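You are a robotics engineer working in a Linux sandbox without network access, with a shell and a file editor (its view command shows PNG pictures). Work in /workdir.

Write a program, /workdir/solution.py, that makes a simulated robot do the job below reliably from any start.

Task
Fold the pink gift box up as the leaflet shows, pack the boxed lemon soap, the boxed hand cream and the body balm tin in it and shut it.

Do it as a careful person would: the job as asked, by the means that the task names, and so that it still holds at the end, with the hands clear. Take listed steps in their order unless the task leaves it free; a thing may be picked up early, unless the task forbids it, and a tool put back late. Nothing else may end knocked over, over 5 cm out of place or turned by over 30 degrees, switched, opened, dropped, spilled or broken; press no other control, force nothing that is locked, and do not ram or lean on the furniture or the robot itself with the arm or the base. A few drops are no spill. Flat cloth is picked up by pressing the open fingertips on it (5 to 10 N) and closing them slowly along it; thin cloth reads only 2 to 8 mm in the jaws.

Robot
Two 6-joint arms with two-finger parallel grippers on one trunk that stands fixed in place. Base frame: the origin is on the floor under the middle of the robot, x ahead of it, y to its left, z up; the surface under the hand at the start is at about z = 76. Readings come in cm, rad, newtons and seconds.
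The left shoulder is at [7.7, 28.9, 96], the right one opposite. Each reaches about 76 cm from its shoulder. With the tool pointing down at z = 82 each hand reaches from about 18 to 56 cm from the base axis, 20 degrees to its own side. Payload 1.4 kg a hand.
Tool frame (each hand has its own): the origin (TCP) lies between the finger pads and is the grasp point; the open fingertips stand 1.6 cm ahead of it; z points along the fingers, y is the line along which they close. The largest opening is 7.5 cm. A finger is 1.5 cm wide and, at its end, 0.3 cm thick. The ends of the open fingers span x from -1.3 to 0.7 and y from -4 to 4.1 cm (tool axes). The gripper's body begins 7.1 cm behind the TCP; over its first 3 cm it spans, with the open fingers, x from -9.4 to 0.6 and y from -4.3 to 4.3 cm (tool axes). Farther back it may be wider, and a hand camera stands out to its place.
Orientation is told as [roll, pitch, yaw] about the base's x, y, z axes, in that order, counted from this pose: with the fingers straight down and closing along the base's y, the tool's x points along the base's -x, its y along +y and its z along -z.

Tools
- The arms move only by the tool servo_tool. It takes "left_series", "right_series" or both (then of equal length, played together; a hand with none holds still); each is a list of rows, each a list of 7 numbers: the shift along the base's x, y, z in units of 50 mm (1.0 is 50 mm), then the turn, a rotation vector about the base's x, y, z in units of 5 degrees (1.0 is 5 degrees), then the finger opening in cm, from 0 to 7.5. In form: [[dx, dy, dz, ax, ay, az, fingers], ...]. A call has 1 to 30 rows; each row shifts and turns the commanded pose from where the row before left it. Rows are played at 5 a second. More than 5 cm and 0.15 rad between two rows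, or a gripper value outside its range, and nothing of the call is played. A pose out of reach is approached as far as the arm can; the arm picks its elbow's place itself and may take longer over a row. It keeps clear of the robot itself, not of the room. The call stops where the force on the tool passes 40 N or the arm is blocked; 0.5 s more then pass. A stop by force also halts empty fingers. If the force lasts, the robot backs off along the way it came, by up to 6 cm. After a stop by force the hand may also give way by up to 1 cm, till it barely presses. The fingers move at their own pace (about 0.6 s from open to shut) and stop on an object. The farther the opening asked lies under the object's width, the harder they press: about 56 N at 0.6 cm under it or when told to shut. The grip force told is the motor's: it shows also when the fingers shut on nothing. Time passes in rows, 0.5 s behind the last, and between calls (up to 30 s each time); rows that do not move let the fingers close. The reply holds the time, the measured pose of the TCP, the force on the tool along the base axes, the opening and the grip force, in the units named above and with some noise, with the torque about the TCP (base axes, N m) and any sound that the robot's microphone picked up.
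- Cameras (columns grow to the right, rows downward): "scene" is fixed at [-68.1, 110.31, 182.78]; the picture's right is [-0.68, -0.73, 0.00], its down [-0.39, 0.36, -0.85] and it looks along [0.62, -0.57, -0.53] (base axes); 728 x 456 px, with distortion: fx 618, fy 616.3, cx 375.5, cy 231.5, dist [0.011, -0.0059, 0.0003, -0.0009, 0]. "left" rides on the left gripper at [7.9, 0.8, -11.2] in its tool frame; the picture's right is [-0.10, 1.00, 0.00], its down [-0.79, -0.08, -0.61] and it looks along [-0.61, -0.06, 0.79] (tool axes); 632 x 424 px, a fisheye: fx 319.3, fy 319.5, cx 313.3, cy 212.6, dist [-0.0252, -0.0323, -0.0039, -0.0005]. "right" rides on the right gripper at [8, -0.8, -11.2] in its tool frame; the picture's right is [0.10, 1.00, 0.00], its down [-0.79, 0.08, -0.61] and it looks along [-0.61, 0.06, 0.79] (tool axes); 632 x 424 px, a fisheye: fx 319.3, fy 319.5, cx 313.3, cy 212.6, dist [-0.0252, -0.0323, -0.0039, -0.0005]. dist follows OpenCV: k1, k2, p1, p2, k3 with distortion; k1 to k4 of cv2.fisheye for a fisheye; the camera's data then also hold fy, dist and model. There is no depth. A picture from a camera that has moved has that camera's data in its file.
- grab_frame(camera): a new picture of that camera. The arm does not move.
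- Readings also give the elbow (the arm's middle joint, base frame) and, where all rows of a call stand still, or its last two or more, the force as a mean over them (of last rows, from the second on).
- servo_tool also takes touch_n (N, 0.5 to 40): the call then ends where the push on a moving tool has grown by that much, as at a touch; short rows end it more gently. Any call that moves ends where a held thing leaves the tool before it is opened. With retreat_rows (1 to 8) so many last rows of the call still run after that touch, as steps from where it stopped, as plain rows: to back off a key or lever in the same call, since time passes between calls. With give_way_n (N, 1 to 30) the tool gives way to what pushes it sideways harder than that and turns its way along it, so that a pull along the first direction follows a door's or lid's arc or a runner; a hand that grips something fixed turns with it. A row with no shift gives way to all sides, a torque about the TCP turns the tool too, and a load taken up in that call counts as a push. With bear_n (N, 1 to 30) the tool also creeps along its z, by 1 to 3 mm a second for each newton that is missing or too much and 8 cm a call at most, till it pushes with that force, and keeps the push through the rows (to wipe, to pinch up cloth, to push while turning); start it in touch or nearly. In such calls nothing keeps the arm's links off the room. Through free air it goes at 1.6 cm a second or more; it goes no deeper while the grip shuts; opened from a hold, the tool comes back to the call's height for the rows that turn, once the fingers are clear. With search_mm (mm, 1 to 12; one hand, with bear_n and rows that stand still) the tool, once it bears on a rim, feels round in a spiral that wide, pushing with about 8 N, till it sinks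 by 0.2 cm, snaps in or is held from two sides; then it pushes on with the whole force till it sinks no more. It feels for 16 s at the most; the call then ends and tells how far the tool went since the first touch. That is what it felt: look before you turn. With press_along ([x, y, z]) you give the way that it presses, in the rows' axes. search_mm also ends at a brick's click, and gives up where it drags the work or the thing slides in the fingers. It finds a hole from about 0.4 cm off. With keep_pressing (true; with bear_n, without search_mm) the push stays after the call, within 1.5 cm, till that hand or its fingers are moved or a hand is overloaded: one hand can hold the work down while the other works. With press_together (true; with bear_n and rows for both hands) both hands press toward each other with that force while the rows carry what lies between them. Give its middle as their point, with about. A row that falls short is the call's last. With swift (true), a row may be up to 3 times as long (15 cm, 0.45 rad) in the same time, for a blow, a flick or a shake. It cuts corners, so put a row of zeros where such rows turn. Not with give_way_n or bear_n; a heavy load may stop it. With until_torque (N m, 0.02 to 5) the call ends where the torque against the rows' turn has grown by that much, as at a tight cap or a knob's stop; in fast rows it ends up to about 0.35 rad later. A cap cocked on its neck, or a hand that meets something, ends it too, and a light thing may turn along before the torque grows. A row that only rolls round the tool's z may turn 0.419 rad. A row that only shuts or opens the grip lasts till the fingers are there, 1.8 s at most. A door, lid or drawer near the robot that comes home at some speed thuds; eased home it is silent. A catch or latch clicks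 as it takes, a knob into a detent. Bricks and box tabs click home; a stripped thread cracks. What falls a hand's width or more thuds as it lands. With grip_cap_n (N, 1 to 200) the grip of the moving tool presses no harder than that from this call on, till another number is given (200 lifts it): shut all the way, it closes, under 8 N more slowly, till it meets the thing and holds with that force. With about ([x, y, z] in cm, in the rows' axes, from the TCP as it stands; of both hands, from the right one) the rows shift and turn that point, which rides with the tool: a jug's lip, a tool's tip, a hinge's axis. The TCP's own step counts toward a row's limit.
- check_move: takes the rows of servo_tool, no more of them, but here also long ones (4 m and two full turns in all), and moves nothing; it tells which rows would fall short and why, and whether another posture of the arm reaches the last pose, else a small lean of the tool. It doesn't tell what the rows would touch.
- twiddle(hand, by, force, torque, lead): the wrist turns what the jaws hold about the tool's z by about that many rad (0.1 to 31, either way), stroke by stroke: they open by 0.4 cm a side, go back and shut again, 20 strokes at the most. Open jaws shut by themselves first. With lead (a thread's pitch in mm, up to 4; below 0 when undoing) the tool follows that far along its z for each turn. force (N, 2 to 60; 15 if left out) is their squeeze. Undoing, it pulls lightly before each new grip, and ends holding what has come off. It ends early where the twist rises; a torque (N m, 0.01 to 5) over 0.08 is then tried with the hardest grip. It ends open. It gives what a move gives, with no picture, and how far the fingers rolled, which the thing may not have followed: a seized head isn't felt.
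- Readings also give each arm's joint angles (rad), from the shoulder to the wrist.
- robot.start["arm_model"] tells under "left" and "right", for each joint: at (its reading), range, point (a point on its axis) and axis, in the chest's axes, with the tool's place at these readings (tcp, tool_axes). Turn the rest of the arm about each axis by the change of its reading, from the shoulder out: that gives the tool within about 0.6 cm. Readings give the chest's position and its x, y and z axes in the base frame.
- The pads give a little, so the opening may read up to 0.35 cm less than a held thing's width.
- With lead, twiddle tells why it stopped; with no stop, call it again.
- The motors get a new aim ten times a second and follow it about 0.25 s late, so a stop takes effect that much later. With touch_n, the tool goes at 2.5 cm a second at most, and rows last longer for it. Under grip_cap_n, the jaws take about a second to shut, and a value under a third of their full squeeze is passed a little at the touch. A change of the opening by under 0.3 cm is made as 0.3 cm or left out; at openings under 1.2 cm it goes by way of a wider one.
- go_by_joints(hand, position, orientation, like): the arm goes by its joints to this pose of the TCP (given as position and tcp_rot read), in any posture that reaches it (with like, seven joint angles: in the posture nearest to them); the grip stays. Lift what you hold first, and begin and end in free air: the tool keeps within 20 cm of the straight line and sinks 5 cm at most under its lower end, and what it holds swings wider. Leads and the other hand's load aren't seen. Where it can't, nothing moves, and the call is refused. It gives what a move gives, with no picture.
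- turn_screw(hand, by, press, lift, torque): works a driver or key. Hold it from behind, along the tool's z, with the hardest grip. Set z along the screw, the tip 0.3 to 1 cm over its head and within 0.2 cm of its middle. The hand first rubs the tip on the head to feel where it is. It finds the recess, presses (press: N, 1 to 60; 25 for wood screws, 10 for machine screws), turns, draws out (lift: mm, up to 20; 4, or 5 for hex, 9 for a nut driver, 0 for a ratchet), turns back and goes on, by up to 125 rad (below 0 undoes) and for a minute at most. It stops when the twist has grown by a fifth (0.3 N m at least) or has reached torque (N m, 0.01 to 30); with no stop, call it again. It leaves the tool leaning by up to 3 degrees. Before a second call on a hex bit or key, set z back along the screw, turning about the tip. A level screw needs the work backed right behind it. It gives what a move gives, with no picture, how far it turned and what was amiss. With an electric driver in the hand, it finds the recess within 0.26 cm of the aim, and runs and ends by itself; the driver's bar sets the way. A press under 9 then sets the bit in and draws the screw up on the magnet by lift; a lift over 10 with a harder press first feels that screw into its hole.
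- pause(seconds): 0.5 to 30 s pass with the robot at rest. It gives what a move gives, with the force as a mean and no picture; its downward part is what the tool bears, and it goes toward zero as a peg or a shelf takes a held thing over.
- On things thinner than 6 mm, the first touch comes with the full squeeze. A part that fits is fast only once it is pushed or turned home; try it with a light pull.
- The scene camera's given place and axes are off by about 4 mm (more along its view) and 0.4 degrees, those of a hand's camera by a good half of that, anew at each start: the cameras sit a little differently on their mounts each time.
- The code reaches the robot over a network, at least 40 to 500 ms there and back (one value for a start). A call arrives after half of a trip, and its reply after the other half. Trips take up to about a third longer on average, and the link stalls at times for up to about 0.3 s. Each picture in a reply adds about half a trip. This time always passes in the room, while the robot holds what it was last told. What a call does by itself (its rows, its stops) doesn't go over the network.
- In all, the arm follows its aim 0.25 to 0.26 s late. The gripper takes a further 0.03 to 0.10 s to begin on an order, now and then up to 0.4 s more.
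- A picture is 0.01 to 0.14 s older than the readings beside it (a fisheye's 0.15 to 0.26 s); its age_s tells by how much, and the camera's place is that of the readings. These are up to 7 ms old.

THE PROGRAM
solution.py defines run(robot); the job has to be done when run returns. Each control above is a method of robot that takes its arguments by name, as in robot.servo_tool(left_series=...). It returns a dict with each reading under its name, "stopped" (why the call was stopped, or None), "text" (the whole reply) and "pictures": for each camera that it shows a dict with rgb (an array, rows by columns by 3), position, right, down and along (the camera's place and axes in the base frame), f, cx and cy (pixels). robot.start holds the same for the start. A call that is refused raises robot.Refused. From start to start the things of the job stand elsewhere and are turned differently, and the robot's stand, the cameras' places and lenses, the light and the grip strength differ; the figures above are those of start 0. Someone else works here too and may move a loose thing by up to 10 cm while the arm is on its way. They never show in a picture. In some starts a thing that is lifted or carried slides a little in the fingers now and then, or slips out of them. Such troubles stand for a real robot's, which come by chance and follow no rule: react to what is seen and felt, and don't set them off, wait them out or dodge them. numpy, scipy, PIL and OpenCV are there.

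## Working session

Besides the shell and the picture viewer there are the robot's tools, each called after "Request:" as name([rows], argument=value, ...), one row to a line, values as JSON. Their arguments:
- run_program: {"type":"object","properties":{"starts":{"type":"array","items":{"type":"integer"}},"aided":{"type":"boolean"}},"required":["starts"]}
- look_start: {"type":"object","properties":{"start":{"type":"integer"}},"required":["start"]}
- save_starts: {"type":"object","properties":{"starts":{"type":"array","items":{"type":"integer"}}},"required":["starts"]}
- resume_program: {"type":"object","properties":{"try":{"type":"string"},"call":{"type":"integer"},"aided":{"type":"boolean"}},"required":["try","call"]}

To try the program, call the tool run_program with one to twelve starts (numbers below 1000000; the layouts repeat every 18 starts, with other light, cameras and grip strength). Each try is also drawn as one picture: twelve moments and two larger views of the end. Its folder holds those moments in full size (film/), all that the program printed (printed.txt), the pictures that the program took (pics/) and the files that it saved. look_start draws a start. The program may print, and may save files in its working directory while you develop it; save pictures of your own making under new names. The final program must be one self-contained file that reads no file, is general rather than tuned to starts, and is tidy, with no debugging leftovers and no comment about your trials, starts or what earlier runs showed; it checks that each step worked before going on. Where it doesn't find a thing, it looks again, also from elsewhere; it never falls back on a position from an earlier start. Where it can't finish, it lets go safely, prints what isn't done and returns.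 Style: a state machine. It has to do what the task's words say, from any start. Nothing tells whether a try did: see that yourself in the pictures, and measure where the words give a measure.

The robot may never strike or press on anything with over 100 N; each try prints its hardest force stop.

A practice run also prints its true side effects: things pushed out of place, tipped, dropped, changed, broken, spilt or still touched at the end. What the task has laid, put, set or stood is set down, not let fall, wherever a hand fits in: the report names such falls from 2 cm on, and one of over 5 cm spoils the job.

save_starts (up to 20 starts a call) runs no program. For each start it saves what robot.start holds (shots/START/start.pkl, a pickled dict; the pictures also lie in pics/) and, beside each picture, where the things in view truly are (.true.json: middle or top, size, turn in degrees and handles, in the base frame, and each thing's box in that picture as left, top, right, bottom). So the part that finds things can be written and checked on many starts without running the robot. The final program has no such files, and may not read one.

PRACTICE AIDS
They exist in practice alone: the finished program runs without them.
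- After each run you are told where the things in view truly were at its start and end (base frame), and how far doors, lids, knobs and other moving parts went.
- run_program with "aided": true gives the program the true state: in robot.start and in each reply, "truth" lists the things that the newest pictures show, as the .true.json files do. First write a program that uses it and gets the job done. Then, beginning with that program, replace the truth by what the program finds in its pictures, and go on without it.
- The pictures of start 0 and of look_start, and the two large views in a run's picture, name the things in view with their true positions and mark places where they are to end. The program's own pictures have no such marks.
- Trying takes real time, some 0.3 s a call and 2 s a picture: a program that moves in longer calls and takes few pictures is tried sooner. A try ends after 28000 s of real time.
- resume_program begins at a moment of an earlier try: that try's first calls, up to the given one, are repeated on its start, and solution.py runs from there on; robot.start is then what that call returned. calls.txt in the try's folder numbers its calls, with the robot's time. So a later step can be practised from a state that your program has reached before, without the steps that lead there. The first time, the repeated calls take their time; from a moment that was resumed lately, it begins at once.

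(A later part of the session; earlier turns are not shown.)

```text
truly, at the start (base frame, cm): pink gift box middle [43.7, -10.3, 76.1], turned 151.0 degrees; boxed lemon soap middle [68.1, -18.4, 78.3], turned 91.0 degrees; pink gift box inside top [43.7, -10.4, 76.3], turned 151.0 degrees; boxed hand cream middle [68.4, -4.4, 78.3], turned 91.0 degrees; body balm tin middle [68.7, 8.0, 78.2], turned 89.0 degrees; pink gift box back wall middle [38.2, -20.0, 76.1], turned to -0.0 degrees (shut 90.0, open 0.0); pink gift box right front ear middle [39.1, 5.3, 76.1], turned to -0.0 degrees (shut 90.0, open 0.0); pink gift box right back ear middle [28.1, -14.2, 76.1], turned to 0.0 degrees (shut 90.0, open 0.0); pink gift box lid middle [33.0, -29.4, 76.1], turned to -0.0 degrees (shut 90.0, open 0.0); pink gift box right lid wing middle [23.5, -24.4, 76.1], turned to 0.0 degrees (shut 90.0, open 0.0); pink gift box right side middle [33.5, -4.5, 76.1], turned to 0.0 degrees (shut 90.0, open 0.0); pink gift box left back ear middle [48.4, -25.7, 76.1], turned to 0.0 degrees (shut 90.0, open 0.0); pink gift box left lid wing middle [42.1, -34.9, 76.1], turned to 0.0 degrees (shut 90.0, open 0.0); pink gift box lid flap middle [27.9, -38.3, 76.1], turned to 0.0 degrees (shut 90.0, open 0.0); pink gift box front wall middle [49.3, -0.5, 76.1], turned to -0.0 degrees (shut 90.0, open 0.0); pink gift box wall top middle [50.7, 2.0, 76.1], turned to -0.0 degrees (shut 90.0, open 0.0)
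truly, at the end (base frame, cm): pink gift box middle [32.8, -3.0, 76.1], turned 175.0 degrees; pink gift box right front ear middle [27.2, 5.8, 78.7], turned to 89.6 degrees (shut 90.0, open 0.0); pink gift box wall top middle [33.5, 5.3, 81.3], turned to 84.6 degrees (shut 90.0, open 0.0); pink gift box front wall middle [33.5, 5.7, 78.7], turned to 89.5 degrees (shut 90.0, open 0.0); pink gift box inner wall middle [33.4, 5.0, 78.8], turned to 94.6 degrees (shut 90.0, open 0.0); pink gift box lid flap middle [33.4, 4.6, 78.7], turned to 88.5 degrees (shut 90.0, open 0.0); pink gift box right side middle [23.6, -2.2, 78.7], turned to 89.4 degrees (shut 90.0, open 0.0); pink gift box right lid wing middle [24.1, -2.5, 79.0], turned to 89.1 degrees (shut 90.0, open 0.0); pink gift box lid middle [32.7, -3.5, 81.0], turned to 91.7 degrees (shut 90.0, open 0.0); pink gift box back wall middle [32.1, -11.6, 78.7], turned to 89.8 degrees (shut 90.0, open 0.0); pink gift box right back ear middle [25.8, -10.8, 78.7], turned to 89.6 degrees (shut 90.0, open 0.0); pink gift box left side middle [41.9, -3.7, 78.7], turned to 89.4 degrees (shut 90.0, open 0.0); gift box leaflet middle [48.7, 46.3, 89.3], turned -72.0 degrees
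truly, parts that move: pink gift box back wall turns from 90 (shut) to 0 (open) degrees: -0 at the start, -2 to 90.5 on the way, 89.8 at the end; pink gift box right front ear turns from 90 (shut) to 0 (open) degrees: -0 at the start, -19.8 to 152.3 on the way, 89.6 at the end; pink gift box right back ear turns from 90 (shut) to 0 (open) degrees: 0 at the start, -19.8 to 149.5 on the way, 89.6 at the end; pink gift box lid turns from 90 (shut) to 0 (open) degrees: -0 at the start, -0.8 to 91.7 on the way, 91.7 at the end; pink gift box right lid wing turns from 90 (shut) to 0 (open) degrees: 0 at the start, 0 to 153.8 on the way, 89.1 at the end; pink gift box right side turns from 90 (shut) to 0 (open) degrees: 0 at the start, 0 to 143.4 on the way, 89.4 at the end; pink gift box left back ear turns from 90 (shut) to 0 (open) degrees: 0 at the start, -17.3 to 148.6 on the way, 89.6 at the end; pink gift box left lid wing turns from 90 (shut) to 0 (open) degrees: 0 at the start, -0.4 to 154.3 on the way, 89.5 at the end

start 307: the program ran to its end; ended at 1097 s after 587 calls; force stops 0; side effects: none; picture: runs/118_start307/film.png
truly, at the start (base frame, cm): pink gift box middle [25.4, -6.9, 76.1], turned 172.0 degrees; boxed lemon soap middle [49.9, 7.8, 78.3], turned -89.0 degrees; pink gift box inside top [25.3, -7.1, 76.3], turned 172.0 degrees; boxed hand cream middle [49.7, -6.2, 78.3], turned -89.0 degrees; body balm tin middle [49.4, -18.7, 78.2], turned -91.0 degrees; pink gift box wall top middle [27.4, 7.1, 76.1], turned to -0.0 degrees (shut 90.0, open 0.0); pink gift box inner wall middle [27.8, 9.9, 76.1], turned to -0.0 degrees (shut 90.0, open 0.0); pink gift box front wall middle [27.0, 4.2, 76.1], turned to -0.0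 degrees (shut 90.0, open 0.0); pink gift box right front ear middle [15.4, 5.9, 76.1], turned to -0.0 degrees (shut 90.0, open 0.0); pink gift box left front ear middle [38.6, 2.6, 76.1], turned to -0.0 degrees (shut 90.0, open 0.0); pink gift box back wall middle [23.7, -18.0, 76.1], turned to -0.0 degrees (shut 90.0, open 0.0); pink gift box left back ear middle [35.3, -19.6, 76.1], turned to 0.0 degrees (shut 90.0, open 0.0); pink gift box right side middle [13.8, -5.2, 76.1], turned to 0.0 degrees (shut 90.0, open 0.0); pink gift box lid middle [22.2, -28.6, 76.1], turned to -0.0 degrees (shut 90.0, open 0.0); pink gift box left lid wing middle [32.7, -30.5, 76.1], turned to 0.0 degrees (shut 90.0, open 0.0); pink gift box left side middle [37.0, -8.6, 76.1], turned to 0.0 degrees (shut 90.0, open 0.0)
truly, at the end (base frame, cm): pink gift box middle [33.6, -6.5, 76.1], turned -178.0 degrees; pink gift box wall top middle [33.3, 1.8, 81.3], turned to 83.4 degrees (shut 90.0, open 0.0); pink gift box right front ear middle [27.1, 1.6, 78.7], turned to 89.6 degrees (shut 90.0, open 0.0); pink gift box front wall middle [33.3, 2.2, 78.7], turned to 89.5 degrees (shut 90.0, open 0.0); pink gift box inner wall middle [33.3, 1.4, 78.8], turned to 95.8 degrees (shut 90.0, open 0.0); pink gift box back wall middle [33.9, -15.2, 78.7], turned to 89.7 degrees (shut 90.0, open 0.0); pink gift box right back ear middle [27.6, -15.1, 78.7], turned to 89.6 degrees (shut 90.0, open 0.0); gift box leaflet middle [41.8, 44.5, 89.3], turned -91.0 degrees; pink gift box right side middle [24.4, -6.8, 78.7], turned to 89.4 degrees (shut 90.0, open 0.0); pink gift box right lid wing middle [24.9, -7.1, 79.1], turned to 89.0 degrees (shut 90.0, open 0.0); pink gift box lid middle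 [33.6, -7.0, 81.0], turned to 91.7 degrees (shut 90.0, open 0.0); pink gift box left side middle [42.8, -6.2, 78.7], turned to 89.4 degrees (shut 90.0, open 0.0); gift board middle [49.9, -4.7, 76.5], turned -91.0 degrees; eye pencil middle [61.9, -11.8, 83.5], turned -89.0 degrees; rubber mallet middle [58.0, -53.5, 78.9], turned 2.0 degrees; lip crayon middle [64.4, -11.7, 82.7], turned -91.0 degrees
truly, parts that move: pink gift box wall top turns from 90 (shut) to 0 (open) degrees: -0 at the start, -0.1 to 86.2 on the way, 83.4 at the end; pink gift box inner wall turns from 90 (shut) to 0 (open) degrees: -0 at the start, -0 to 130.1 on the way, 95.8 at the end; pink gift box front wall turns from 90 (shut) to 0 (open) degrees: -0 at the start, -0.1 to 90.6 on the way, 89.5 at the end; pink gift box right front ear turns from 90 (shut) to 0 (open) degrees: -0 at the start, -39 to 150.8 on the way, 89.6 at the end; pink gift box left front ear turns from 90 (shut) to 0 (open) degrees: -0 at the start, -24.4 to 148.7 on the way, 89.6 at the end; pink gift box back wall turns from 90 (shut) to 0 (open) degrees: -0 at the start, -2 to 90.5 on the way, 89.7 at the end; pink gift box left back ear turns from 90 (shut) to 0 (open) degrees: 0 at the start, -24.4 to 150.5 on the way, 89.6 at the end; pink gift box right side turns from 90 (shut) to 0 (open) degrees: 0 at the start, 0 to 149.6 on the way, 89.4 at the end

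start 308: the program ran to its end; ended at 1135 s after 575 calls; force stops 0; side effects: none; picture: runs/118_start308/film.png
truly, at the start (base frame, cm): pink gift box middle [34.8, 12.8, 76.1], turned -177.0 degrees; boxed lemon soap middle [56.8, -17.3, 78.3], turned 91.0 degrees; pink gift box inside top [34.8, 12.6, 76.3], turned -177.0 degrees; boxed hand cream middle [57.0, -3.3, 78.3], turned 91.0 degrees; body balm tin middle [57.2, 9.2, 78.2], turned 89.0 degrees; pink gift box right lid wing middle [25.2, -10.0, 76.1], turned to 0.0 degrees (shut 90.0, open 0.0); pink gift box right back ear middle [23.7, 1.1, 76.1], turned to 0.0 degrees (shut 90.0, open 0.0); pink gift box lid middle [35.9, -9.1, 76.1], turned to 0.0 degrees (shut 90.0, open 0.0); pink gift box right side middle [23.1, 12.2, 76.1], turned to 0.0 degrees (shut 90.0, open 0.0); pink gift box right front ear middle [22.6, 23.5, 76.1], turned to -0.0 degrees (shut 90.0, open 0.0); pink gift box front wall middle [34.3, 24.0, 76.1], turned to -0.0 degrees (shut 90.0, open 0.0); pink gift box wall top middle [34.2, 26.9, 76.1], turned to -0.0 degrees (shut 90.0, open 0.0); pink gift box back wall middle [35.4, 1.6, 76.1], turned to -0.0 degrees (shut 90.0, open 0.0); pink gift box lid flap middle [36.3, -19.4, 76.1], turned to 0.0 degrees (shut 90.0, open 0.0); pink gift box inner wall middle [34.0, 29.7, 76.1], turned to -0.0 degrees (shut 90.0, open 0.0); pink gift box left side middle [46.5, 13.3, 76.1], turned to 0.0 degrees (shut 90.0, open 0.0)
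truly, at the end (base frame, cm): pink gift box middle [32.7, -2.0, 76.1], turned 179.0 degrees; pink gift box wall top middle [32.9, 6.3, 81.3], turned to 81.6 degrees (shut 90.0, open 0.0); pink gift box right front ear middle [26.6, 6.4, 78.7], turned to 89.6 degrees (shut 90.0, open 0.0); pink gift box front wall middle [32.9, 6.6, 78.7], turned to 89.5 degrees (shut 90.0, open 0.0); pink gift box inner wall middle [32.9, 5.9, 78.8], turned to 97.5 degrees (shut 90.0, open 0.0); pink gift box right lid wing middle [24.0, -2.1, 79.1], turned to 89.7 degrees (shut 90.0, open 0.0); pink gift box right side middle [23.6, -1.9, 78.7], turned to 89.3 degrees (shut 90.0, open 0.0); pink gift box lid middle [32.7, -2.5, 81.1], turned to 91.3 degrees (shut 90.0, open 0.0); pink gift box back wall middle [32.6, -10.7, 78.7], turned to 89.9 degrees (shut 90.0, open 0.0); pink gift box right back ear middle [26.3, -10.3, 78.7], turned to 89.6 degrees (shut 90.0, open 0.0); pink gift box left side middle [41.9, -2.2, 78.7], turned to 89.3 degrees (shut 90.0, open 0.0); gift box leaflet middle [46.0, 54.8, 89.3], turned -93.0 degrees; rubber mallet middle [63.0, -43.5, 78.9], turned 2.0 degrees
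truly, parts that move: pink gift box right lid wing turns from 90 (shut) to 0 (open) degrees: 0 at the start, 0 to 154.6 on the way, 89.7 at the end; pink gift box right back ear turns from 90 (shut) to 0 (open) degrees: 0 at the start, -20.7 to 149.6 on the way, 89.6 at the end; pink gift box lid turns from 90 (shut) to 0 (open) degrees: 0 at the start, -2.1 to 91.3 on the way, 91.3 at the end; pink gift box right side turns from 90 (shut) to 0 (open) degrees: 0 at the start, 0 to 143.7 on the way, 89.3 at the end; pink gift box right front ear turns from 90 (shut) to 0 (open) degrees: -0 at the start, -20.7 to 150.9 on the way, 89.6 at the end; pink gift box front wall turns from 90 (shut) to 0 (open) degrees: -0 at the start, -0.1 to 91 on the way, 89.5 at the end; pink gift box wall top turns from 90 (shut) to 0 (open) degrees: -0 at the start, -0.1 to 84.6 on the way, 81.6 at the end; pink gift box back wall turns from 90 (shut) to 0 (open) degrees: -0 at the start, -2.1 to 90.5 on the way, 89.9 at the end

start 309: the program ran to its end; ended at 1132 s after 613 calls; force stops 0; side effects: none; picture: runs/118_start309/film.png
truly, at the start (base frame, cm): pink gift box middle [26.9, 4.2, 76.1], turned -155.0 degrees; boxed lemon soap middle [50.9, 14.9, 78.3], turned -80.0 degrees; pink gift box inside top [27.0, 4.0, 76.3], turned -155.0 degrees; boxed hand cream middle [52.8, 1.1, 78.3], turned -80.0 degrees; body balm tin middle [54.4, -11.3, 78.2], turned -82.0 degrees; pink gift box left front ear middle [32.9, 19.3, 76.1], turned to -0.0 degrees (shut 90.0, open 0.0); pink gift box back wall middle [31.6, -6.0, 76.1], turned to -0.0 degrees (shut 90.0, open 0.0); pink gift box lid middle [36.1, -15.7, 76.1], turned to 0.0 degrees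 (shut 90.0, open 0.0); pink gift box front wall middle [22.2, 14.4, 76.1], turned to -0.0 degrees (shut 90.0, open 0.0); pink gift box wall top middle [21.0, 17.0, 76.1], turned to -0.0 degrees (shut 90.0, open 0.0); pink gift box left side middle [37.6, 9.1, 76.1], turned to 0.0 degrees (shut 90.0, open 0.0); pink gift box right lid wing middle [26.6, -20.5, 76.1], turned to 0.0 degrees (shut 90.0, open 0.0); pink gift box right back ear middle [21.0, -10.9, 76.1], turned to 0.0 degrees (shut 90.0, open 0.0); pink gift box inner wall middle [19.8, 19.6, 76.1], turned to -0.0 degrees (shut 90.0, open 0.0); pink gift box left lid wing middle [46.0, -11.6, 76.1], turned to 0.0 degrees (shut 90.0, open 0.0); pink gift box left back ear middle [42.2, -1.1, 76.1], turned to 0.0 degrees (shut 90.0, open 0.0)
truly, at the end (base frame, cm): pink gift box middle [32.8, -2.1, 76.1], turned 179.0 degrees; pink gift box wall top middle [32.9, 6.2, 81.3], turned to 85.5 degrees (shut 90.0, open 0.0); pink gift box right front ear middle [26.7, 6.3, 78.7], turned to 89.6 degrees (shut 90.0, open 0.0); pink gift box front wall middle [32.9, 6.5, 78.7], turned to 89.5 degrees (shut 90.0, open 0.0); pink gift box inner wall middle [32.9, 5.8, 78.8], turned to 93.7 degrees (shut 90.0, open 0.0); pink gift box lid flap middle [32.9, 5.4, 78.9], turned to 86.9 degrees (shut 90.0, open 0.0); pink gift box right side middle [23.6, -2.0, 78.7], turned to 89.4 degrees (shut 90.0, open 0.0); pink gift box right lid wing middle [24.0, -2.4, 79.1], turned to 88.6 degrees (shut 90.0, open 0.0); pink gift box lid middle [32.8, -2.8, 81.1], turned to 92.9 degrees (shut 90.0, open 0.0); pink gift box back wall middle [32.6, -10.9, 78.7], turned to 88.0 degrees (shut 90.0, open 0.0); pink gift box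 right back ear middle [26.3, -10.4, 78.7], turned to 89.5 degrees (shut 90.0, open 0.0); pink gift box left side middle [42.0, -2.3, 78.7], turned to 89.4 degrees (shut 90.0, open 0.0); gift box leaflet middle [36.4, 51.2, 89.3], turned -83.0 degrees; gift board middle [52.6, 2.5, 76.5], turned -82.0 degrees; rubber mallet middle [58.6, -45.0, 78.9], turned 9.0 degrees; lipstick cap middle [63.8, 10.6, 80.6], turned 174.0 degrees
truly, parts that move: pink gift box left front ear turns from 90 (shut) to 0 (open) degrees: -0 at the start, -27.9 to 146.9 on the way, 89.6 at the end; pink gift box back wall turns from 90 (shut) to 0 (open) degrees: -0 at the start, -2 to 90.5 on the way, 88 at the end; pink gift box lid turns from 90 (shut) to 0 (open) degrees: 0 at the start, -0.8 to 92.9 on the way, 92.9 at the end; pink gift box front wall turns from 90 (shut) to 0 (open) degrees: -0 at the start, -0.1 to 90.8 on the way, 89.5 at the end; pink gift box wall top turns from 90 (shut) to 0 (open) degrees: -0 at the start, -0 to 88.3 on the way, 85.5 at the end; pink gift box left side turns from 90 (shut) to 0 (open) degrees: 0 at the start, 0 to 146.9 on the way, 89.4 at the end; pink gift box right lid wing turns from 90 (shut) to 0 (open) degrees: 0 at the start, -0.8 to 153.2 on the way, 88.6 at the end; pink gift box right back ear turns from 90 (shut) to 0 (open) degrees: 0 at the start, -22.9 to 150 on the way, 89.5 at the end

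start 310: the program ran to its end; ended at 1051 s after 554 calls; force stops 0; side effects: none; picture: runs/118_start310/film.png
truly, at the start (base frame, cm): pink gift box middle [29.9, -6.0, 76.1], turned -161.0 degrees; boxed lemon soap middle [55.3, -19.2, 78.3], turned 87.0 degrees; pink gift box inside top [30.0, -6.2, 76.3], turned -161.0 degrees; boxed hand cream middle [56.5, -5.3, 78.3], turned 87.0 degrees; body balm tin middle [57.6, 7.2, 78.2], turned 85.0 degrees; pink gift box front wall middle [26.3, 4.6, 76.1], turned to -0.0 degrees (shut 90.0, open 0.0); pink gift box wall top middle [25.4, 7.4, 76.1], turned to -0.0 degrees (shut 90.0, open 0.0); pink gift box inner wall middle [24.5, 10.1, 76.1], turned to -0.0 degrees (shut 90.0, open 0.0); pink gift box left front ear middle [37.4, 8.4, 76.1], turned to -0.0 degrees (shut 90.0, open 0.0); pink gift box back wall middle [33.6, -16.6, 76.1], turned to -0.0 degrees (shut 90.0, open 0.0); pink gift box lid middle [37.0, -26.8, 76.1], turned to 0.0 degrees (shut 90.0, open 0.0); pink gift box right front ear middle [15.2, 0.9, 76.1], turned to -0.0 degrees (shut 90.0, open 0.0); pink gift box right lid wing middle [27.0, -30.5, 76.1], turned to 0.0 degrees (shut 90.0, open 0.0); pink gift box right back ear middle [22.5, -20.3, 76.1], turned to 0.0 degrees (shut 90.0, open 0.0); pink gift box left side middle [41.0, -2.2, 76.1], turned to 0.0 degrees (shut 90.0, open 0.0); pink gift box right side middle [18.8, -9.8, 76.1], turned to 0.0 degrees (shut 90.0, open 0.0)
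truly, at the end (base frame, cm): pink gift box middle [33.0, -2.9, 76.1], turned -179.0 degrees; pink gift box wall top middle [32.9, 5.5, 81.3], turned to 84.8 degrees (shut 90.0, open 0.0); pink gift box right front ear middle [26.6, 5.4, 78.7], turned to 89.6 degrees (shut 90.0, open 0.0); pink gift box front wall middle [32.9, 5.8, 78.7], turned to 89.5 degrees (shut 90.0, open 0.0); pink gift box inner wall middle [32.9, 5.1, 78.8], turned to 94.3 degrees (shut 90.0, open 0.0); pink gift box lid flap middle [32.9, 4.7, 78.9], turned to 89.2 degrees (shut 90.0, open 0.0); pink gift box right lid wing middle [24.2, -3.2, 79.1], turned to 89.2 degrees (shut 90.0, open 0.0); pink gift box right side middle [23.8, -3.0, 78.7], turned to 89.3 degrees (shut 90.0, open 0.0); pink gift box lid middle [33.0, -3.4, 81.1], turned to 91.0 degrees (shut 90.0, open 0.0); pink gift box back wall middle [33.0, -11.6, 78.7], turned to 89.9 degrees (shut 90.0, open 0.0); pink gift box right back ear middle [26.7, -11.3, 78.7], turned to 89.6 degrees (shut 90.0, open 0.0); pink gift box left lid wing middle [41.7, -3.0, 79.1], turned to 89.9 degrees (shut 90.0, open 0.0); pink gift box left side middle [42.1, -2.8, 78.7], turned to 89.3 degrees (shut 90.0, open 0.0); gift box leaflet middle [44.2, 50.7, 89.3], turned -104.0 degrees; gift board middle [56.4, -6.8, 76.5], turned 85.0 degrees
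truly, parts that move: pink gift box front wall turns from 90 (shut) to 0 (open) degrees: -0 at the start, -0.2 to 90.8 on the way, 89.5 at the end; pink gift box wall top turns from 90 (shut) to 0 (open) degrees: -0 at the start, -0 to 87.7 on the way, 84.8 at the end; pink gift box inner wall turns from 90 (shut) to 0 (open) degrees: -0 at the start, -0 to 128.1 on the way, 94.3 at the end; pink gift box left front ear turns from 90 (shut) to 0 (open) degrees: -0 at the start, -27.9 to 145.9 on the way, 89.6 at the end; pink gift box back wall turns from 90 (shut) to 0 (open) degrees: -0 at the start, -2 to 90.5 on the way, 89.9 at the end; pink gift box lid turns from 90 (shut) to 0 (open) degrees: 0 at the start, -2.2 to 91 on the way, 91 at the end; pink gift box right front ear turns from 90 (shut) to 0 (open) degrees: -0 at the start, -18.1 to 152.3 on the way, 89.6 at the end; pink gift box right lid wing turns from 90 (shut) to 0 (open) degrees: 0 at the start, -0.1 to 154 on the way, 89.2 at the end

start 311: the program ran to its end; ended at 1058 s after 563 calls; force stops 0; side effects: none; picture: runs/118_start311/film.png
truly, at the start (base frame, cm): pink gift box middle [35.7, -5.3, 76.1], turned -178.0 degrees; boxed lemon soap middle [58.9, 0.0, 78.3], turned -98.0 degrees; pink gift box inside top [35.7, -5.4, 76.3], turned -178.0 degrees; boxed hand cream middle [56.5, -13.8, 78.3], turned -98.0 degrees; body balm tin middle [54.4, -26.2, 78.2], turned -100.0 degrees; pink gift box right front ear middle [23.5, 5.5, 76.1], turned to -0.0 degrees (shut 90.0, open 0.0); pink gift box lid middle [36.6, -27.2, 76.1], turned to 0.0 degrees (shut 90.0, open 0.0); pink gift box right lid wing middle [26.0, -28.0, 76.1], turned to 0.0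 degrees (shut 90.0, open 0.0); pink gift box back wall middle [36.2, -16.5, 76.1], turned to -0.0 degrees (shut 90.0, open 0.0); pink gift box wall top middle [35.1, 8.8, 76.1], turned to -0.0 degrees (shut 90.0, open 0.0); pink gift box front wall middle [35.2, 6.0, 76.1], turned to -0.0 degrees (shut 90.0, open 0.0); pink gift box inner wall middle [35.0, 11.7, 76.1], turned to -0.0 degrees (shut 90.0, open 0.0); pink gift box right back ear middle [24.5, -16.9, 76.1], turned to 0.0 degrees (shut 90.0, open 0.0); pink gift box right side middle [24.0, -5.8, 76.1], turned to 0.0 degrees (shut 90.0, open 0.0); pink gift box lid flap middle [37.1, -37.4, 76.1], turned to 0.0 degrees (shut 90.0, open 0.0); pink gift box left lid wing middle [47.3, -27.0, 76.1], turned to 0.0 degrees (shut 90.0, open 0.0)
truly, at the end (base frame, cm): pink gift box middle [33.1, -6.1, 76.1], turned -177.0 degrees; pink gift box wall top middle [32.7, 2.2, 81.3], turned to 83.4 degrees (shut 90.0, open 0.0); pink gift box right front ear middle [26.5, 1.9, 78.7], turned to 89.6 degrees (shut 90.0, open 0.0); pink gift box front wall middle [32.7, 2.6, 78.7], turned to 89.5 degrees (shut 90.0, open 0.0); pink gift box inner wall middle [32.7, 1.9, 78.8], turned to 95.7 degrees (shut 90.0, open 0.0); pink gift box back wall middle [33.5, -14.8, 78.7], turned to 89.8 degrees (shut 90.0, open 0.0); pink gift box right back ear middle [27.2, -14.7, 78.7], turned to 89.6 degrees (shut 90.0, open 0.0); gift box leaflet middle [45.7, 42.0, 89.3], turned -96.0 degrees; pink gift box right side middle [23.9, -6.5, 78.7], turned to 89.4 degrees (shut 90.0, open 0.0); pink gift box right lid wing middle [24.4, -6.7, 79.0], turned to 89.4 degrees (shut 90.0, open 0.0); pink gift box lid middle [33.1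, -6.6, 81.0], turned to 92.0 degrees (shut 90.0, open 0.0); pink gift box left lid wing middle [41.8, -5.9, 79.0], turned to 89.7 degrees (shut 90.0, open 0.0); pink gift box left side middle [42.3, -5.7, 78.7], turned to 89.4 degrees (shut 90.0, open 0.0); gift board middle [57.2, -12.5, 76.5], turned -101.0 degrees; eye pencil middle [66.9, -16.8, 83.5], turned -89.0 degrees
truly, parts that move: pink gift box right front ear turns from 90 (shut) to 0 (open) degrees: -0 at the start, -27.9 to 151.8 on the way, 89.6 at the end; pink gift box lid turns from 90 (shut) to 0 (open) degrees: 0 at the start, -1.1 to 92 on the way, 92 at the end; pink gift box right lid wing turns from 90 (shut) to 0 (open) degrees: 0 at the start, 0 to 154.5 on the way, 89.4 at the end; pink gift box back wall turns from 90 (shut) to 0 (open) degrees: -0 at the start, -2 to 90.5 on the way, 89.8 at the end; pink gift box wall top turns from 90 (shut) to 0 (open) degrees: -0 at the start, -0.2 to 86.6 on the way, 83.4 at the end; pink gift box front wall turns from 90 (shut) to 0 (open) degrees: -0 at the start, -0.1 to 90.6 on the way, 89.5 at the end; pink gift box inner wall turns from 90 (shut) to 0 (open) degrees: -0 at the start, -0 to 130.2 on the way, 95.7 at the end; pink gift box right back ear turns from 90 (shut) to 0 (open) degrees: 0 at the start, -27.9 to 149.5 on the way, 89.6 at the end
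```

```bash
cd /workdir; grep -E "TEXT|Setback|Stopped|END|While" runs/118_*/log.txt | grep -v "click, click" | cut -c6-200
```

```text
118_start300/log.txt:END DONE calls 555 sim 1043 real 822 fw90 wt82 iw97 bw90 l92? f88 Fs89? Ffe90 Fbe90 Fw89? Ns89 Nfe90 Nbe90 Nw89?
118_start301/log.txt:END DONE calls 554 sim 1092 real 835 fw90 wt84 iw95 bw90 l92 f88 Fs89? Ffe90? Fbe90 Fw90 Ns89 Nfe90 Nbe90 Nw90
118_start302/log.txt:END DONE calls 539 sim 1058 real 833 fw90 wt84 iw95 bw90 l91 f89 Fs89? Ffe90 Fbe90 Fw90? Ns89? Nfe90 Nbe90 Nw89
118_start303/log.txt:END DONE calls 536 sim 1118 real 836 fw90 wt84 iw95 bw88 l93 f86 Fs89? Ffe90 Fbe90 Fw91? Ns89 Nfe90 Nbe90? Nw89
118_start304/log.txt:END DONE calls 585 sim 1302 real 933 fw90 wt84 iw95 bw90 l91 f89 Fs89? Ffe90 Fbe90 Fw90? Ns89 Nfe90? Nbe90 Nw90
118_start305/log.txt:END DONE calls 564 sim 1217 real 916 fw90 wt82 iw97 bw90 l92? f88 Fs89? Ffe90 Fbe90 Fw90? Ns89 Nfe90 Nbe90 Nw89
118_start306/log.txt:  TEXT 338 stopped in row 3 (left hand): the held thing left the tool; the commanded p [2.44, 0.0] [1. 1.]
118_start306/log.txt:END DONE calls 646 sim 1259 real 949 fw90 wt85 iw95 bw90 l92 f88 Fs89? Ffe90 Fbe90 Fw90? Ns89 Nfe90 Nbe90? Nw89
118_start307/log.txt:END DONE calls 587 sim 1096 real 925 fw90 wt83 iw96 bw90 l92? f88 Fs89? Ffe90 Fbe90 Fw90? Ns89 Nfe90? Nbe90 Nw89
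118_start308/log.txt:  TEXT 345 stopped in row 2 (left hand): the held thing left the tool; the commanded p [2.13, 0.0] [1. 1.]
118_start308/log.txt:  TEXT 346 stopped in row 1 (left hand): the held thing left the tool; the commanded p [1.94, 0.0] [1. 1.]
118_start308/log.txt:END DONE calls 575 sim 1135 real 855 fw90 wt82 iw98 bw90 l91 f89 Fs89? Ffe90 Fbe90 Fw90? Ns89 Nfe90 Nbe90 Nw90
118_start309/log.txt:  TEXT 361 stopped in row 2 (left hand): the held thing left the tool; the commanded p [2.07, 0.0] [1. 1.]
118_start309/log.txt:  TEXT 362 stopped in row 2 (left hand): the held thing left the tool; the commanded p [2.1, 0.0] [1. 1.]
118_start309/log.txt:  TEXT 363 stopped in row 1 (left hand): the held thing left the tool; the commanded p [1.95, 0.0] [1. 0.]
118_start309/log.txt:Setback: the near wing is not seen.
118_start309/log.txt:END DONE calls 613 sim 1132 real 925 fw90 wt86 iw94 bw88 l93 f87 Fs89? Ffe90 Fbe90 Fw90? Ns89 Nfe90? Nbe90 Nw89
118_start310/log.txt:END DONE calls 554 sim 1051 real 818 fw90 wt85 iw94 bw90 l91 f89 Fs89? Ffe90 Fbe90? Fw90? Ns89 Nfe90 Nbe90 Nw89
118_start311/log.txt:END DONE calls 563 sim 1058 real 843 fw90 wt83 iw96 bw90 l92? f88 Fs89? Ffe90 Fbe90 Fw90? Ns89 Nfe90 Nbe90 Nw89?
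```

```bash
cd /workdir; cp -r src dev/src_v7; wc -l src/*.py; cat runs/118_start309/log.txt | cut -c1-220 | grep -vE "^\s*$" | head -150
```

```text
   208 src/a_geom.py
   202 src/b_box.py
   268 src/c_vision.py
   153 src/c_world.py
   477 src/d_robot.py
   398 src/e_fold.py
   207 src/f_lid.py
   192 src/g_pack.py
   478 src/h_job.py
  2583 total
## SURVEY @0 t0  [26.9  4.2 25. ] []
  look@0 l 179/186 s1 e[ 0.5 -0.3  1.3]? 
  look@0 r 163/169 s1 e[ 0.1  0.  -0.3]? 
  look@2 l 94/95 s4 e[-0.   0.1 -0.2] 
  leaflet (array([28.6, 30.1]), array([24.2, 71.9]))
  look@6 l 127/130 s2 e[-0.1  0.2 -0.6] 
  look@8 l 52/57 s1 e[-0.1  0.2 -0.7] 
  look@10 l 128/137 s1 e[-0.   0.2 -0.6] 
  look@14 r 131/134 s2 e[-0.   0.1 -0.4] 
  look@16 r 112/117 s3 e[-0.1  0.  -0.5] 
  look@18 r 139/144 s2 e[-0.1  0.1 -0.4] 
  good hand cream [52.8  0.9 76.9 99.2] [52.8, 1.1, 78.3] -80.0 0
  good body balm tin [ 54.3 -11.5  76.9  -4.6] [54.4, -11.3, 78.2] -82.0 0
  good lemon soap [50.7 14.8 77.  99.1] [50.9, 14.9, 78.3] -80.0 0
## SIDES @18 t46  [26.9  4.2 25. ] []
> drag_blank right 4.698694787894583 [  4.7 -11.    0. ] @18 t46
  look@20 r 102/105 s4 e[-0.1  0.  -0.3] 
  look@26 r 99/103 s1 e[-0.1 -0.2 -0.3] 
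  =  [29.9 -1.4 21. ]
> drag_blank right -0.27505224489510083 [ 3.9 -7.7  0. ] @26 t63
  look@28 r 103/112 s5 e[-0.2 -0.1 -0.3] 
  look@34 r 100/107 s1 e[ 0.  -0.2 -0.8] 
  =  [32.  -5.1 20. ]
> loosen_far_side @34 t74
  look@36 r 88/96 s2 e[-0.1 -0.2 -0.6] 
  look@51 r 79/85 s1 e[-0.2 -0.1 -0.7] 
  = Fs7 [32.2 -5.  20. ]
> loosen_far_side @51 t108
  look@53 r 84/92 s1 e[-0.1 -0.2 -0.6] 
  look@68 r 76/84 s0 e[-0.2 -0.1 -0.3] 
  = Fs12 [32.  -5.1 20. ]
> lift_side @68 t140
  look@72 l 160/175 s4 e[-0.3  0.  -0.1] 
  look@76 r 103/106 s2 e[-0.3 -0.  -0. ] 
  ? Fs 42/42 sd1.0 59/60
  look@90 r 99/104 s3 e[-0.2 -0.  -0.9] 
  ? Fs 42/42 sd1.0 59/60
  = Fs60 [31.9 -5.2 20. ]
> crease_side @90 t177
  look@92 r 83/83 s1 e[-0.2  0.1 -0.7] 
  ? Fs 68/68 sd0.4 86/86
  look@102 r 109/110 s0 e[-0.2  0.1  0.3] 
  ? Fs 68/68 sd0.4 86/86
  = Fs86 Ffe-12 Fbe-12 [31.9 -5.2 19. ]
> carry_box right 1 [ 34.5  -6.  -10. ] @102 t198
  look@107 r 106/117 s1 e[-0.1  0.1 -0.4] 
  look@118 r 108/112 s0 e[-0.1 -0.1  0.2] 
  = Fs86 Ffe-12 Fbe-12 [ 34.6  -5.9 -10. ]
> loosen_near_side @118 t230
  look@120 r 108/121 s1 e[-0.1 -0.1  0. ] 
  look@125 l 130/140 s5 e[-0.1 -0.2 -0.7] Fs86/90
  look@136 r 104/118 s0 e[-0.2 -0.1  0.3] 
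  ? Ns 39/40 sd0.9 17/18
  look@137 l 144/154 s5 e[-0.2  0.   0.3] 
  ? Ns 39/40 sd0.9 17/18
  = l2? Fs86 Ffe-12 Fbe-12 Ns18 [ 34.7  -5.8 -10. ]
> carry_box right 1 [ 38.5 -12.    5. ] @137 t268
  look@141 r 107/114 s1 e[-0.2  0.1  0.4] 
  look@152 r 101/109 s2 e[-0.2 -0.2  0.2] 
  = Fs86 Ffe-12 Fbe-12 Ns18? [ 39.7 -11.8   8. ]
> lift_side @152 t291
  look@154 r 123/124 s3 e[-0.2 -0.1  0. ] 
  look@158 l 121/122 s1 e[-0.2 -0.1  0.1] 
  ? Ns 34/40 sd1.2 51/52
  look@173 l 109/118 s1 e[-0.1 -0.1 -0.5] 
  ? Ns 34/40 sd1.2 51/52
  = Fs86 Ffe-12 Fbe-12 Ns52 Nw1? [ 39.8 -11.8   8. ]
> crease_side @173 t321
  look@175 l 44/68 s0 e[-0.1 -0.1 -0.5] 
  ? Ns 15/25 sd0.5 85/84
  look@185 l 52/76 s0 e[-0.2 -0.1 -0.8] Nfe0/-9 Nbe0/-9
  ? Ns 15/25 sd0.5 85/84
  = Fs86 Ffe-12 Fbe-12 Ns84 Nfe-9 Nbe-9 Nw1? [ 39.8 -11.8   8. ]
## EARS @185 t342 Fs86 Ffe-12 Fbe-12 Ns84 Nfe-9 Nbe-9 Nw1? [ 39.8 -11.8   8. ] []
> carry_box right 1 [ 33.5 -10.4   0. ] @185 t342
  look@190 r 89/111 s5 e[-0.   0.1 -0.5] 
  look@200 r 87/107 s1 e[-0.2  0.1  0.2] Nbe0/-9
  = Fs86 Ffe-12 Fbe-12 Ns84 Nfe-9? Nbe-9 Nw1? [ 33.6 -10.4   0. ]
> turn_ear -1 1 151 @200 t367
  look@202 r 135/166 s4 e[-0.1 -0.   0.1] Nbe0/-9
  look@206 l 96/127 s2 e[-0.2 -0.1  0.1] Nfe0/-9 Nbe-0/-9
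  ? Nfe 8/9 sd1.0 88/88
  look@216 l 165/209 s7 e[-0.   0.1 -0.2] Nbe-0/-9
  ? Nfe 8/9 sd1.0 88/88
  = Fs86 Ffe-12? Fbe-12 Ns85 Nfe88 Nbe-9 Nw1 [ 33.1 -10.3   2. ]
> turn_ear 1 1 151 @216 t401
  look@218 l 100/103 s2 e[-0.1  0.1 -0.1] Nbe-0/-9
  ? Ffe 3/15 sd1.1 95/85 UNSEEN
  look@230 l 82/103 s3 e[-0.1  0.1 -0.1] Nbe-0/-9
  ? Ffe 3/15 sd1.1 95/85 UNSEEN
  ? Ffe 18/21 sd0.6 86/85
  look@232 l 189/206 s1 e[-0.2 -0.  -0.3] Nbe-0/-9
  ? Ffe 18/21 sd0.6 86/85
  = Fs86 Ffe85 Fbe-12 Ns85? Nfe88 Nbe-9 Nw1 [ 33.1 -10.3   2. ]
> turn_ear -1 -1 151 @232 t440
  look@237 l 174/199 s1 e[-0.1  0.1 -0.2] 
  look@241 r 72/121 s1 e[-0.1  0.1 -0.1] Nbe-0/-9
  ? Nbe 9/9 sd1.0 87/87
  look@251 r 229/242 s1 e[-0.2 -0.  -0.7] 
  ? Nbe 9/9 sd1.0 87/87
  = Fs86 Ffe85 Fbe-12 Ns85 Nfe87 Nbe87 Nw1? [ 33.2 -10.4   3. ]
> turn_ear 1 -1 151 @251 t482
  look@253 r 98/103 s3 e[-0.2 -0.1 -0.8] 
  ? Fbe 14/15 sd0.7 87/87
  look@265 r 126/140 s1 e[-0.3  0.  -0.7] 
  ? Fbe 14/15 sd0.7 87/87
  = Fs86 Ffe85 Fbe87 Ns85 Nfe87 Nbe87 Nw1? [ 33.2 -10.4   3. ]
## FRONT_WALL @265 t514 Fs86 Ffe85 Fbe87 Ns85 Nfe87 Nbe87 Nw1? [ 33.2 -10.4   3. ] []
> carry_box left -1 [ 33.5 -10.4   0. ] @265 t514
  look@270 l 114/153 s7 e[ 0.  -0.6 -0.3] 
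  look@281 l 118/149 s1 e[ 0.2 -0.4  0. ] Ns82/85
  = Fs86 Ffe85 Fbe86 Ns85 Nfe87 Nbe87 Nw1? [33.5 -9.8  0. ]
> loosen_front @281 t539
  look@285 r 124/156 s18 e[-0.  -0.3  0.2] 
  look@290 l 114/148 s5 e[-0.1 -0.2 -0.6] Fs86/90
  look@304 r 117/155 s7 e[-0.2 -0.2 -0.5] 
  ? iw 14/22 sd3.6 2/1
  look@305 l 125/151 s1 e[-0.2 -0.2 -0.6] 
  ? iw 14/22 sd3.6 2/1
  = fw12 wt1 iw1 Fs86 Ffe85 Fbe86 Ns85 Nfe87 Nbe86 Nw1? [ 32.5 -10.3   1. ]
> carry_box left -1 [ 33.5 -10.4   0. ] @305 t578
  look@309 l 111/155 s3 e[-0.2 -0.3 -0.6] 
  look@320 l 111/150 s1 e[-0.3 -0.2  0. ] Ffe88/85
  = fw11 wt1 iw1 Fs86 Ffe85 Fbe86 Ns85 Nfe87 Nbe86 Nw1? [ 33.8 -10.4   0. ]
> prefold_front @320 t600
  look@324 r 139/151 s2 e[-0.3 -0.1  0. ] Ffe89/85
  look@328 l 139/171 s1 e[-0.3 -0.1  0. ] Ffe89/85
  ? iw 43/43 sd4.3 51/60
  look@341 l 192/231 s1 e[-0.3 -0.1  0. ] wt11/1 iw51/60 Ffe88/85
  ? iw 43/43 sd4.3 51/60
  = fw26 iw60 Fs86 Ffe85 Fbe86 Ns85 Nfe87 Nbe86 Nw1? [ 33.8 -10.4   0. ]
> roll_front @341 t651
  look@343 l 240/271 s2 e[-0.3 -0.1  0. ] wt11/1 iw51/60 Ffe88/85
  TEXT 361 stopped in row 2 (left hand): the held thing left the tool; the commanded p [2.07, 0.0] [1. 1.]
  TEXT 362 stopped in row 2 (left hand): the held thing left the tool; the commanded p [2.1, 0.0] [1. 1.]
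  TEXT 363 stopped in row 1 (left hand): the held thing left the tool; the commanded p [1.95, 0.0] [1. 0.]
> click_front @367 t684
  TEXT 376 heard: click, click
  ? fw 24/29 sd1.6 90/90
  look@380 l 127/146 s5 e[-0.1 -0.2 -0.6] 
  ? fw 24/29 sd1.6 90/90
  = fw90 wt79 iw100 Fs89 Ffe90 Fbe86 Ns89 Nfe90 Nbe86 Nw1? [ 33.4 -10.3   1. ]
  = fw90 wt79 iw100 Fs89 Ffe90 Fbe86 Ns89 Nfe90 Nbe86 Nw1? [ 33.4 -10.3   1. ]
> level_wall_top @380 t702
  look@385 l 131/134 s13 e[-0.   0.  -0.5] 
  look@397 l 127/131 s2 e[-0.   0.2 -0.2] 
  = fw89 wt87 iw92 Fs89 Ffe90 Fbe86 Ns89 Nfe90 Nbe86 Nw1? [ 32.9 -10.3   1. ]
## BACK_WALL @397 t732 fw89 wt87 iw92 Fs89 Ffe90 Fbe86 Ns89 Nfe90 Nbe86 Nw1? [ 32.9 -10.3   1. ] []
> carry_box left -1 [34. -7.  0.] @397 t732
  look@399 l 160/183 s10 e[ 0.   0.1 -0. ] 
```

```bash
cd /workdir; cat runs/118_start309/log.txt | cut -c1-220 | grep -vE "^\s*$|look@|  \? " | tail -n +72 | head -90; ls runs/118_start309 runs/118_start309/film
```

```text
## WINGS @462 t868 fw89? wt87 iw92? bw40 f-1 Fs89 Ffe90? Fbe86 Ns90 Nfe90 Nbe87 Nw89 [ 35.  -2. -36.] []
> hold_tray [ 34.8  -2.2 -35.8] 16.0 @462 t868
  = fw89 wt87 iw93 bw38 f-1 Fs89 Ffe90 Fbe86? Ns90 Nfe90 Nbe87 Nw89? [ 35.   -2.2 -35. ]
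> fold_wing 1 @470 t882
  = fw89 wt86 iw93 bw39 f-4 Fs89? Ffe90 Fbe86? Fw90 Ns90 Nfe90? Nbe87 Nw89 [ 35.3  -2.2 -36. ]
## FLAP @484 t915 fw89 wt86 iw93 bw39 f-4 Fs89? Ffe90 Fbe86? Fw90 Ns90 Nfe90? Nbe87 Nw89 [ 35.3  -2.2 -36. ] []
> hold_tray [33. -2. -3.] @486 t920
  = fw89 wt86 iw93 bw38 f-4 Fs89 Ffe90 Fbe86 Fw90? Ns90 Nfe90? Nbe87 Nw89? [33.4 -1.9 -3. ]
> fold_flap @491 t925
  = fw89 wt86 iw93 bw39 f57 Fs89? Ffe90 Fbe86? Fw90 Ns90 Nfe90? Nbe87 Nw89 [33.4 -1.9 -2. ]
## PACK @508 t960 fw89 wt86 iw93 bw39 f57 Fs89 Ffe90 Fbe86 Fw90? Ns90 Nfe90? Nbe87 Nw89? [33.4 -1.9 -2. ] []
  good hand cream [52.7  1.  76.9 99.5] [52.8, 1.1, 78.3] -80.0 0
> pack_good hand cream [52.7  1.  76.9  1.7] @512 t972
  = fw89 wt86 iw93 bw39 f57? Fs89 Ffe90 Fbe86 Fw90 Ns90 Nfe90? Nbe87 Nw89? [33.4 -1.9 -2. ]
  good hand cream [38.  -2.  76.2 88.1] [38.1, -2.0, 77.6] 88.0 0
  good body balm tin [ 54.3 -11.6  76.8  11.4] [54.4, -11.3, 78.2] -82.0 0
> pack_good body balm tin [ 54.3 -11.6  76.8   0.2] @530 t1002
  = fw89 wt86 iw93 bw39 f57? Fs89 Ffe90 Fbe86 Fw90? Ns90 Nfe90 Nbe87 Nw89 [33.4 -1.9 -2. ]
  good body balm tin [ 30.4   1.3  76.2 -21.4] [30.6, 1.5, 77.5] 84.0 0
  good lemon soap [50.5 14.9 77.  99.3] [50.9, 14.9, 78.3] -80.0 0
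> pack_good lemon soap [50.5 14.9 77.   1.7] @551 t1037
  = fw89 wt86 iw93 bw39 f57 Fs89 Ffe90? Fbe86 Fw90? Ns90 Nfe90 Nbe87 Nw89? [33.4 -1.9 -2. ]
  good lemon soap [31.  -5.7 76.2 -2.2] [30.8, -5.5, 77.6] -3.0 0
## LID @565 t1055 fw89 wt86 iw93 bw39 f57 Fs89 Ffe90? Fbe86 Fw90? Ns90 Nfe90 Nbe87 Nw89? [33.4 -1.9 -2. ] []
> shut_lid @565 t1055
> spread_side @565 t1055
  = fw89 wt86 iw93 bw38 f57 Fs89 Ffe90 Fbe86? Fw90? Ns89 Nfe90 Nbe87 Nw89 [33. -2. -3.]
  = fw90 wt86 iw94 bw88 l93 f87 Fs89 Ffe90 Fbe90 Fw90 Ns89? Nfe90? Nbe90 Nw89? [32.8 -2.1 -1. ]
> lid_stays_shut @605 t1120
  = fw90 wt86 iw94 bw88 l93 f87 Fs89 Ffe90 Fbe90? Fw90 Ns89 Nfe90? Nbe90? Nw89 [32.8 -2.1 -1. ]
END DONE calls 613 sim 1132 real 925 fw90 wt86 iw94 bw88 l93 f87 Fs89? Ffe90 Fbe90 Fw90? Ns89 Nfe90? Nbe90 Nw89
runs/118_start309:
calls.txt
end.pkl
film
film.png
log.txt
looks.pkl
m0.pkl
m102.pkl
m118.pkl
m137.pkl
m152.pkl
m173.pkl
m18.pkl
m185.pkl
m200.pkl
m216.pkl
m232.pkl
m251.pkl
m26.pkl
m265.pkl
m281.pkl
m305.pkl
m320.pkl
m34.pkl
m341.pkl
m380.pkl
m397.pkl
m410.pkl
m423.pkl
m445.pkl
m462.pkl
m484.pkl
m502.pkl
m508.pkl
m51.pkl
m528.pkl
m547.pkl
m565.pkl
m605.pkl
m68.pkl
m90.pkl
pics
printed.txt
solution.py
takes.pkl

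runs/118_start309/film:
00_0s.png
01_46s.png
02_85s.png
03_124s.png
04_181s.png
05_275s.png
06_380s.png
07_527s.png
08_724s.png
09_853s.png
10_997s.png
11_1132s.png
```

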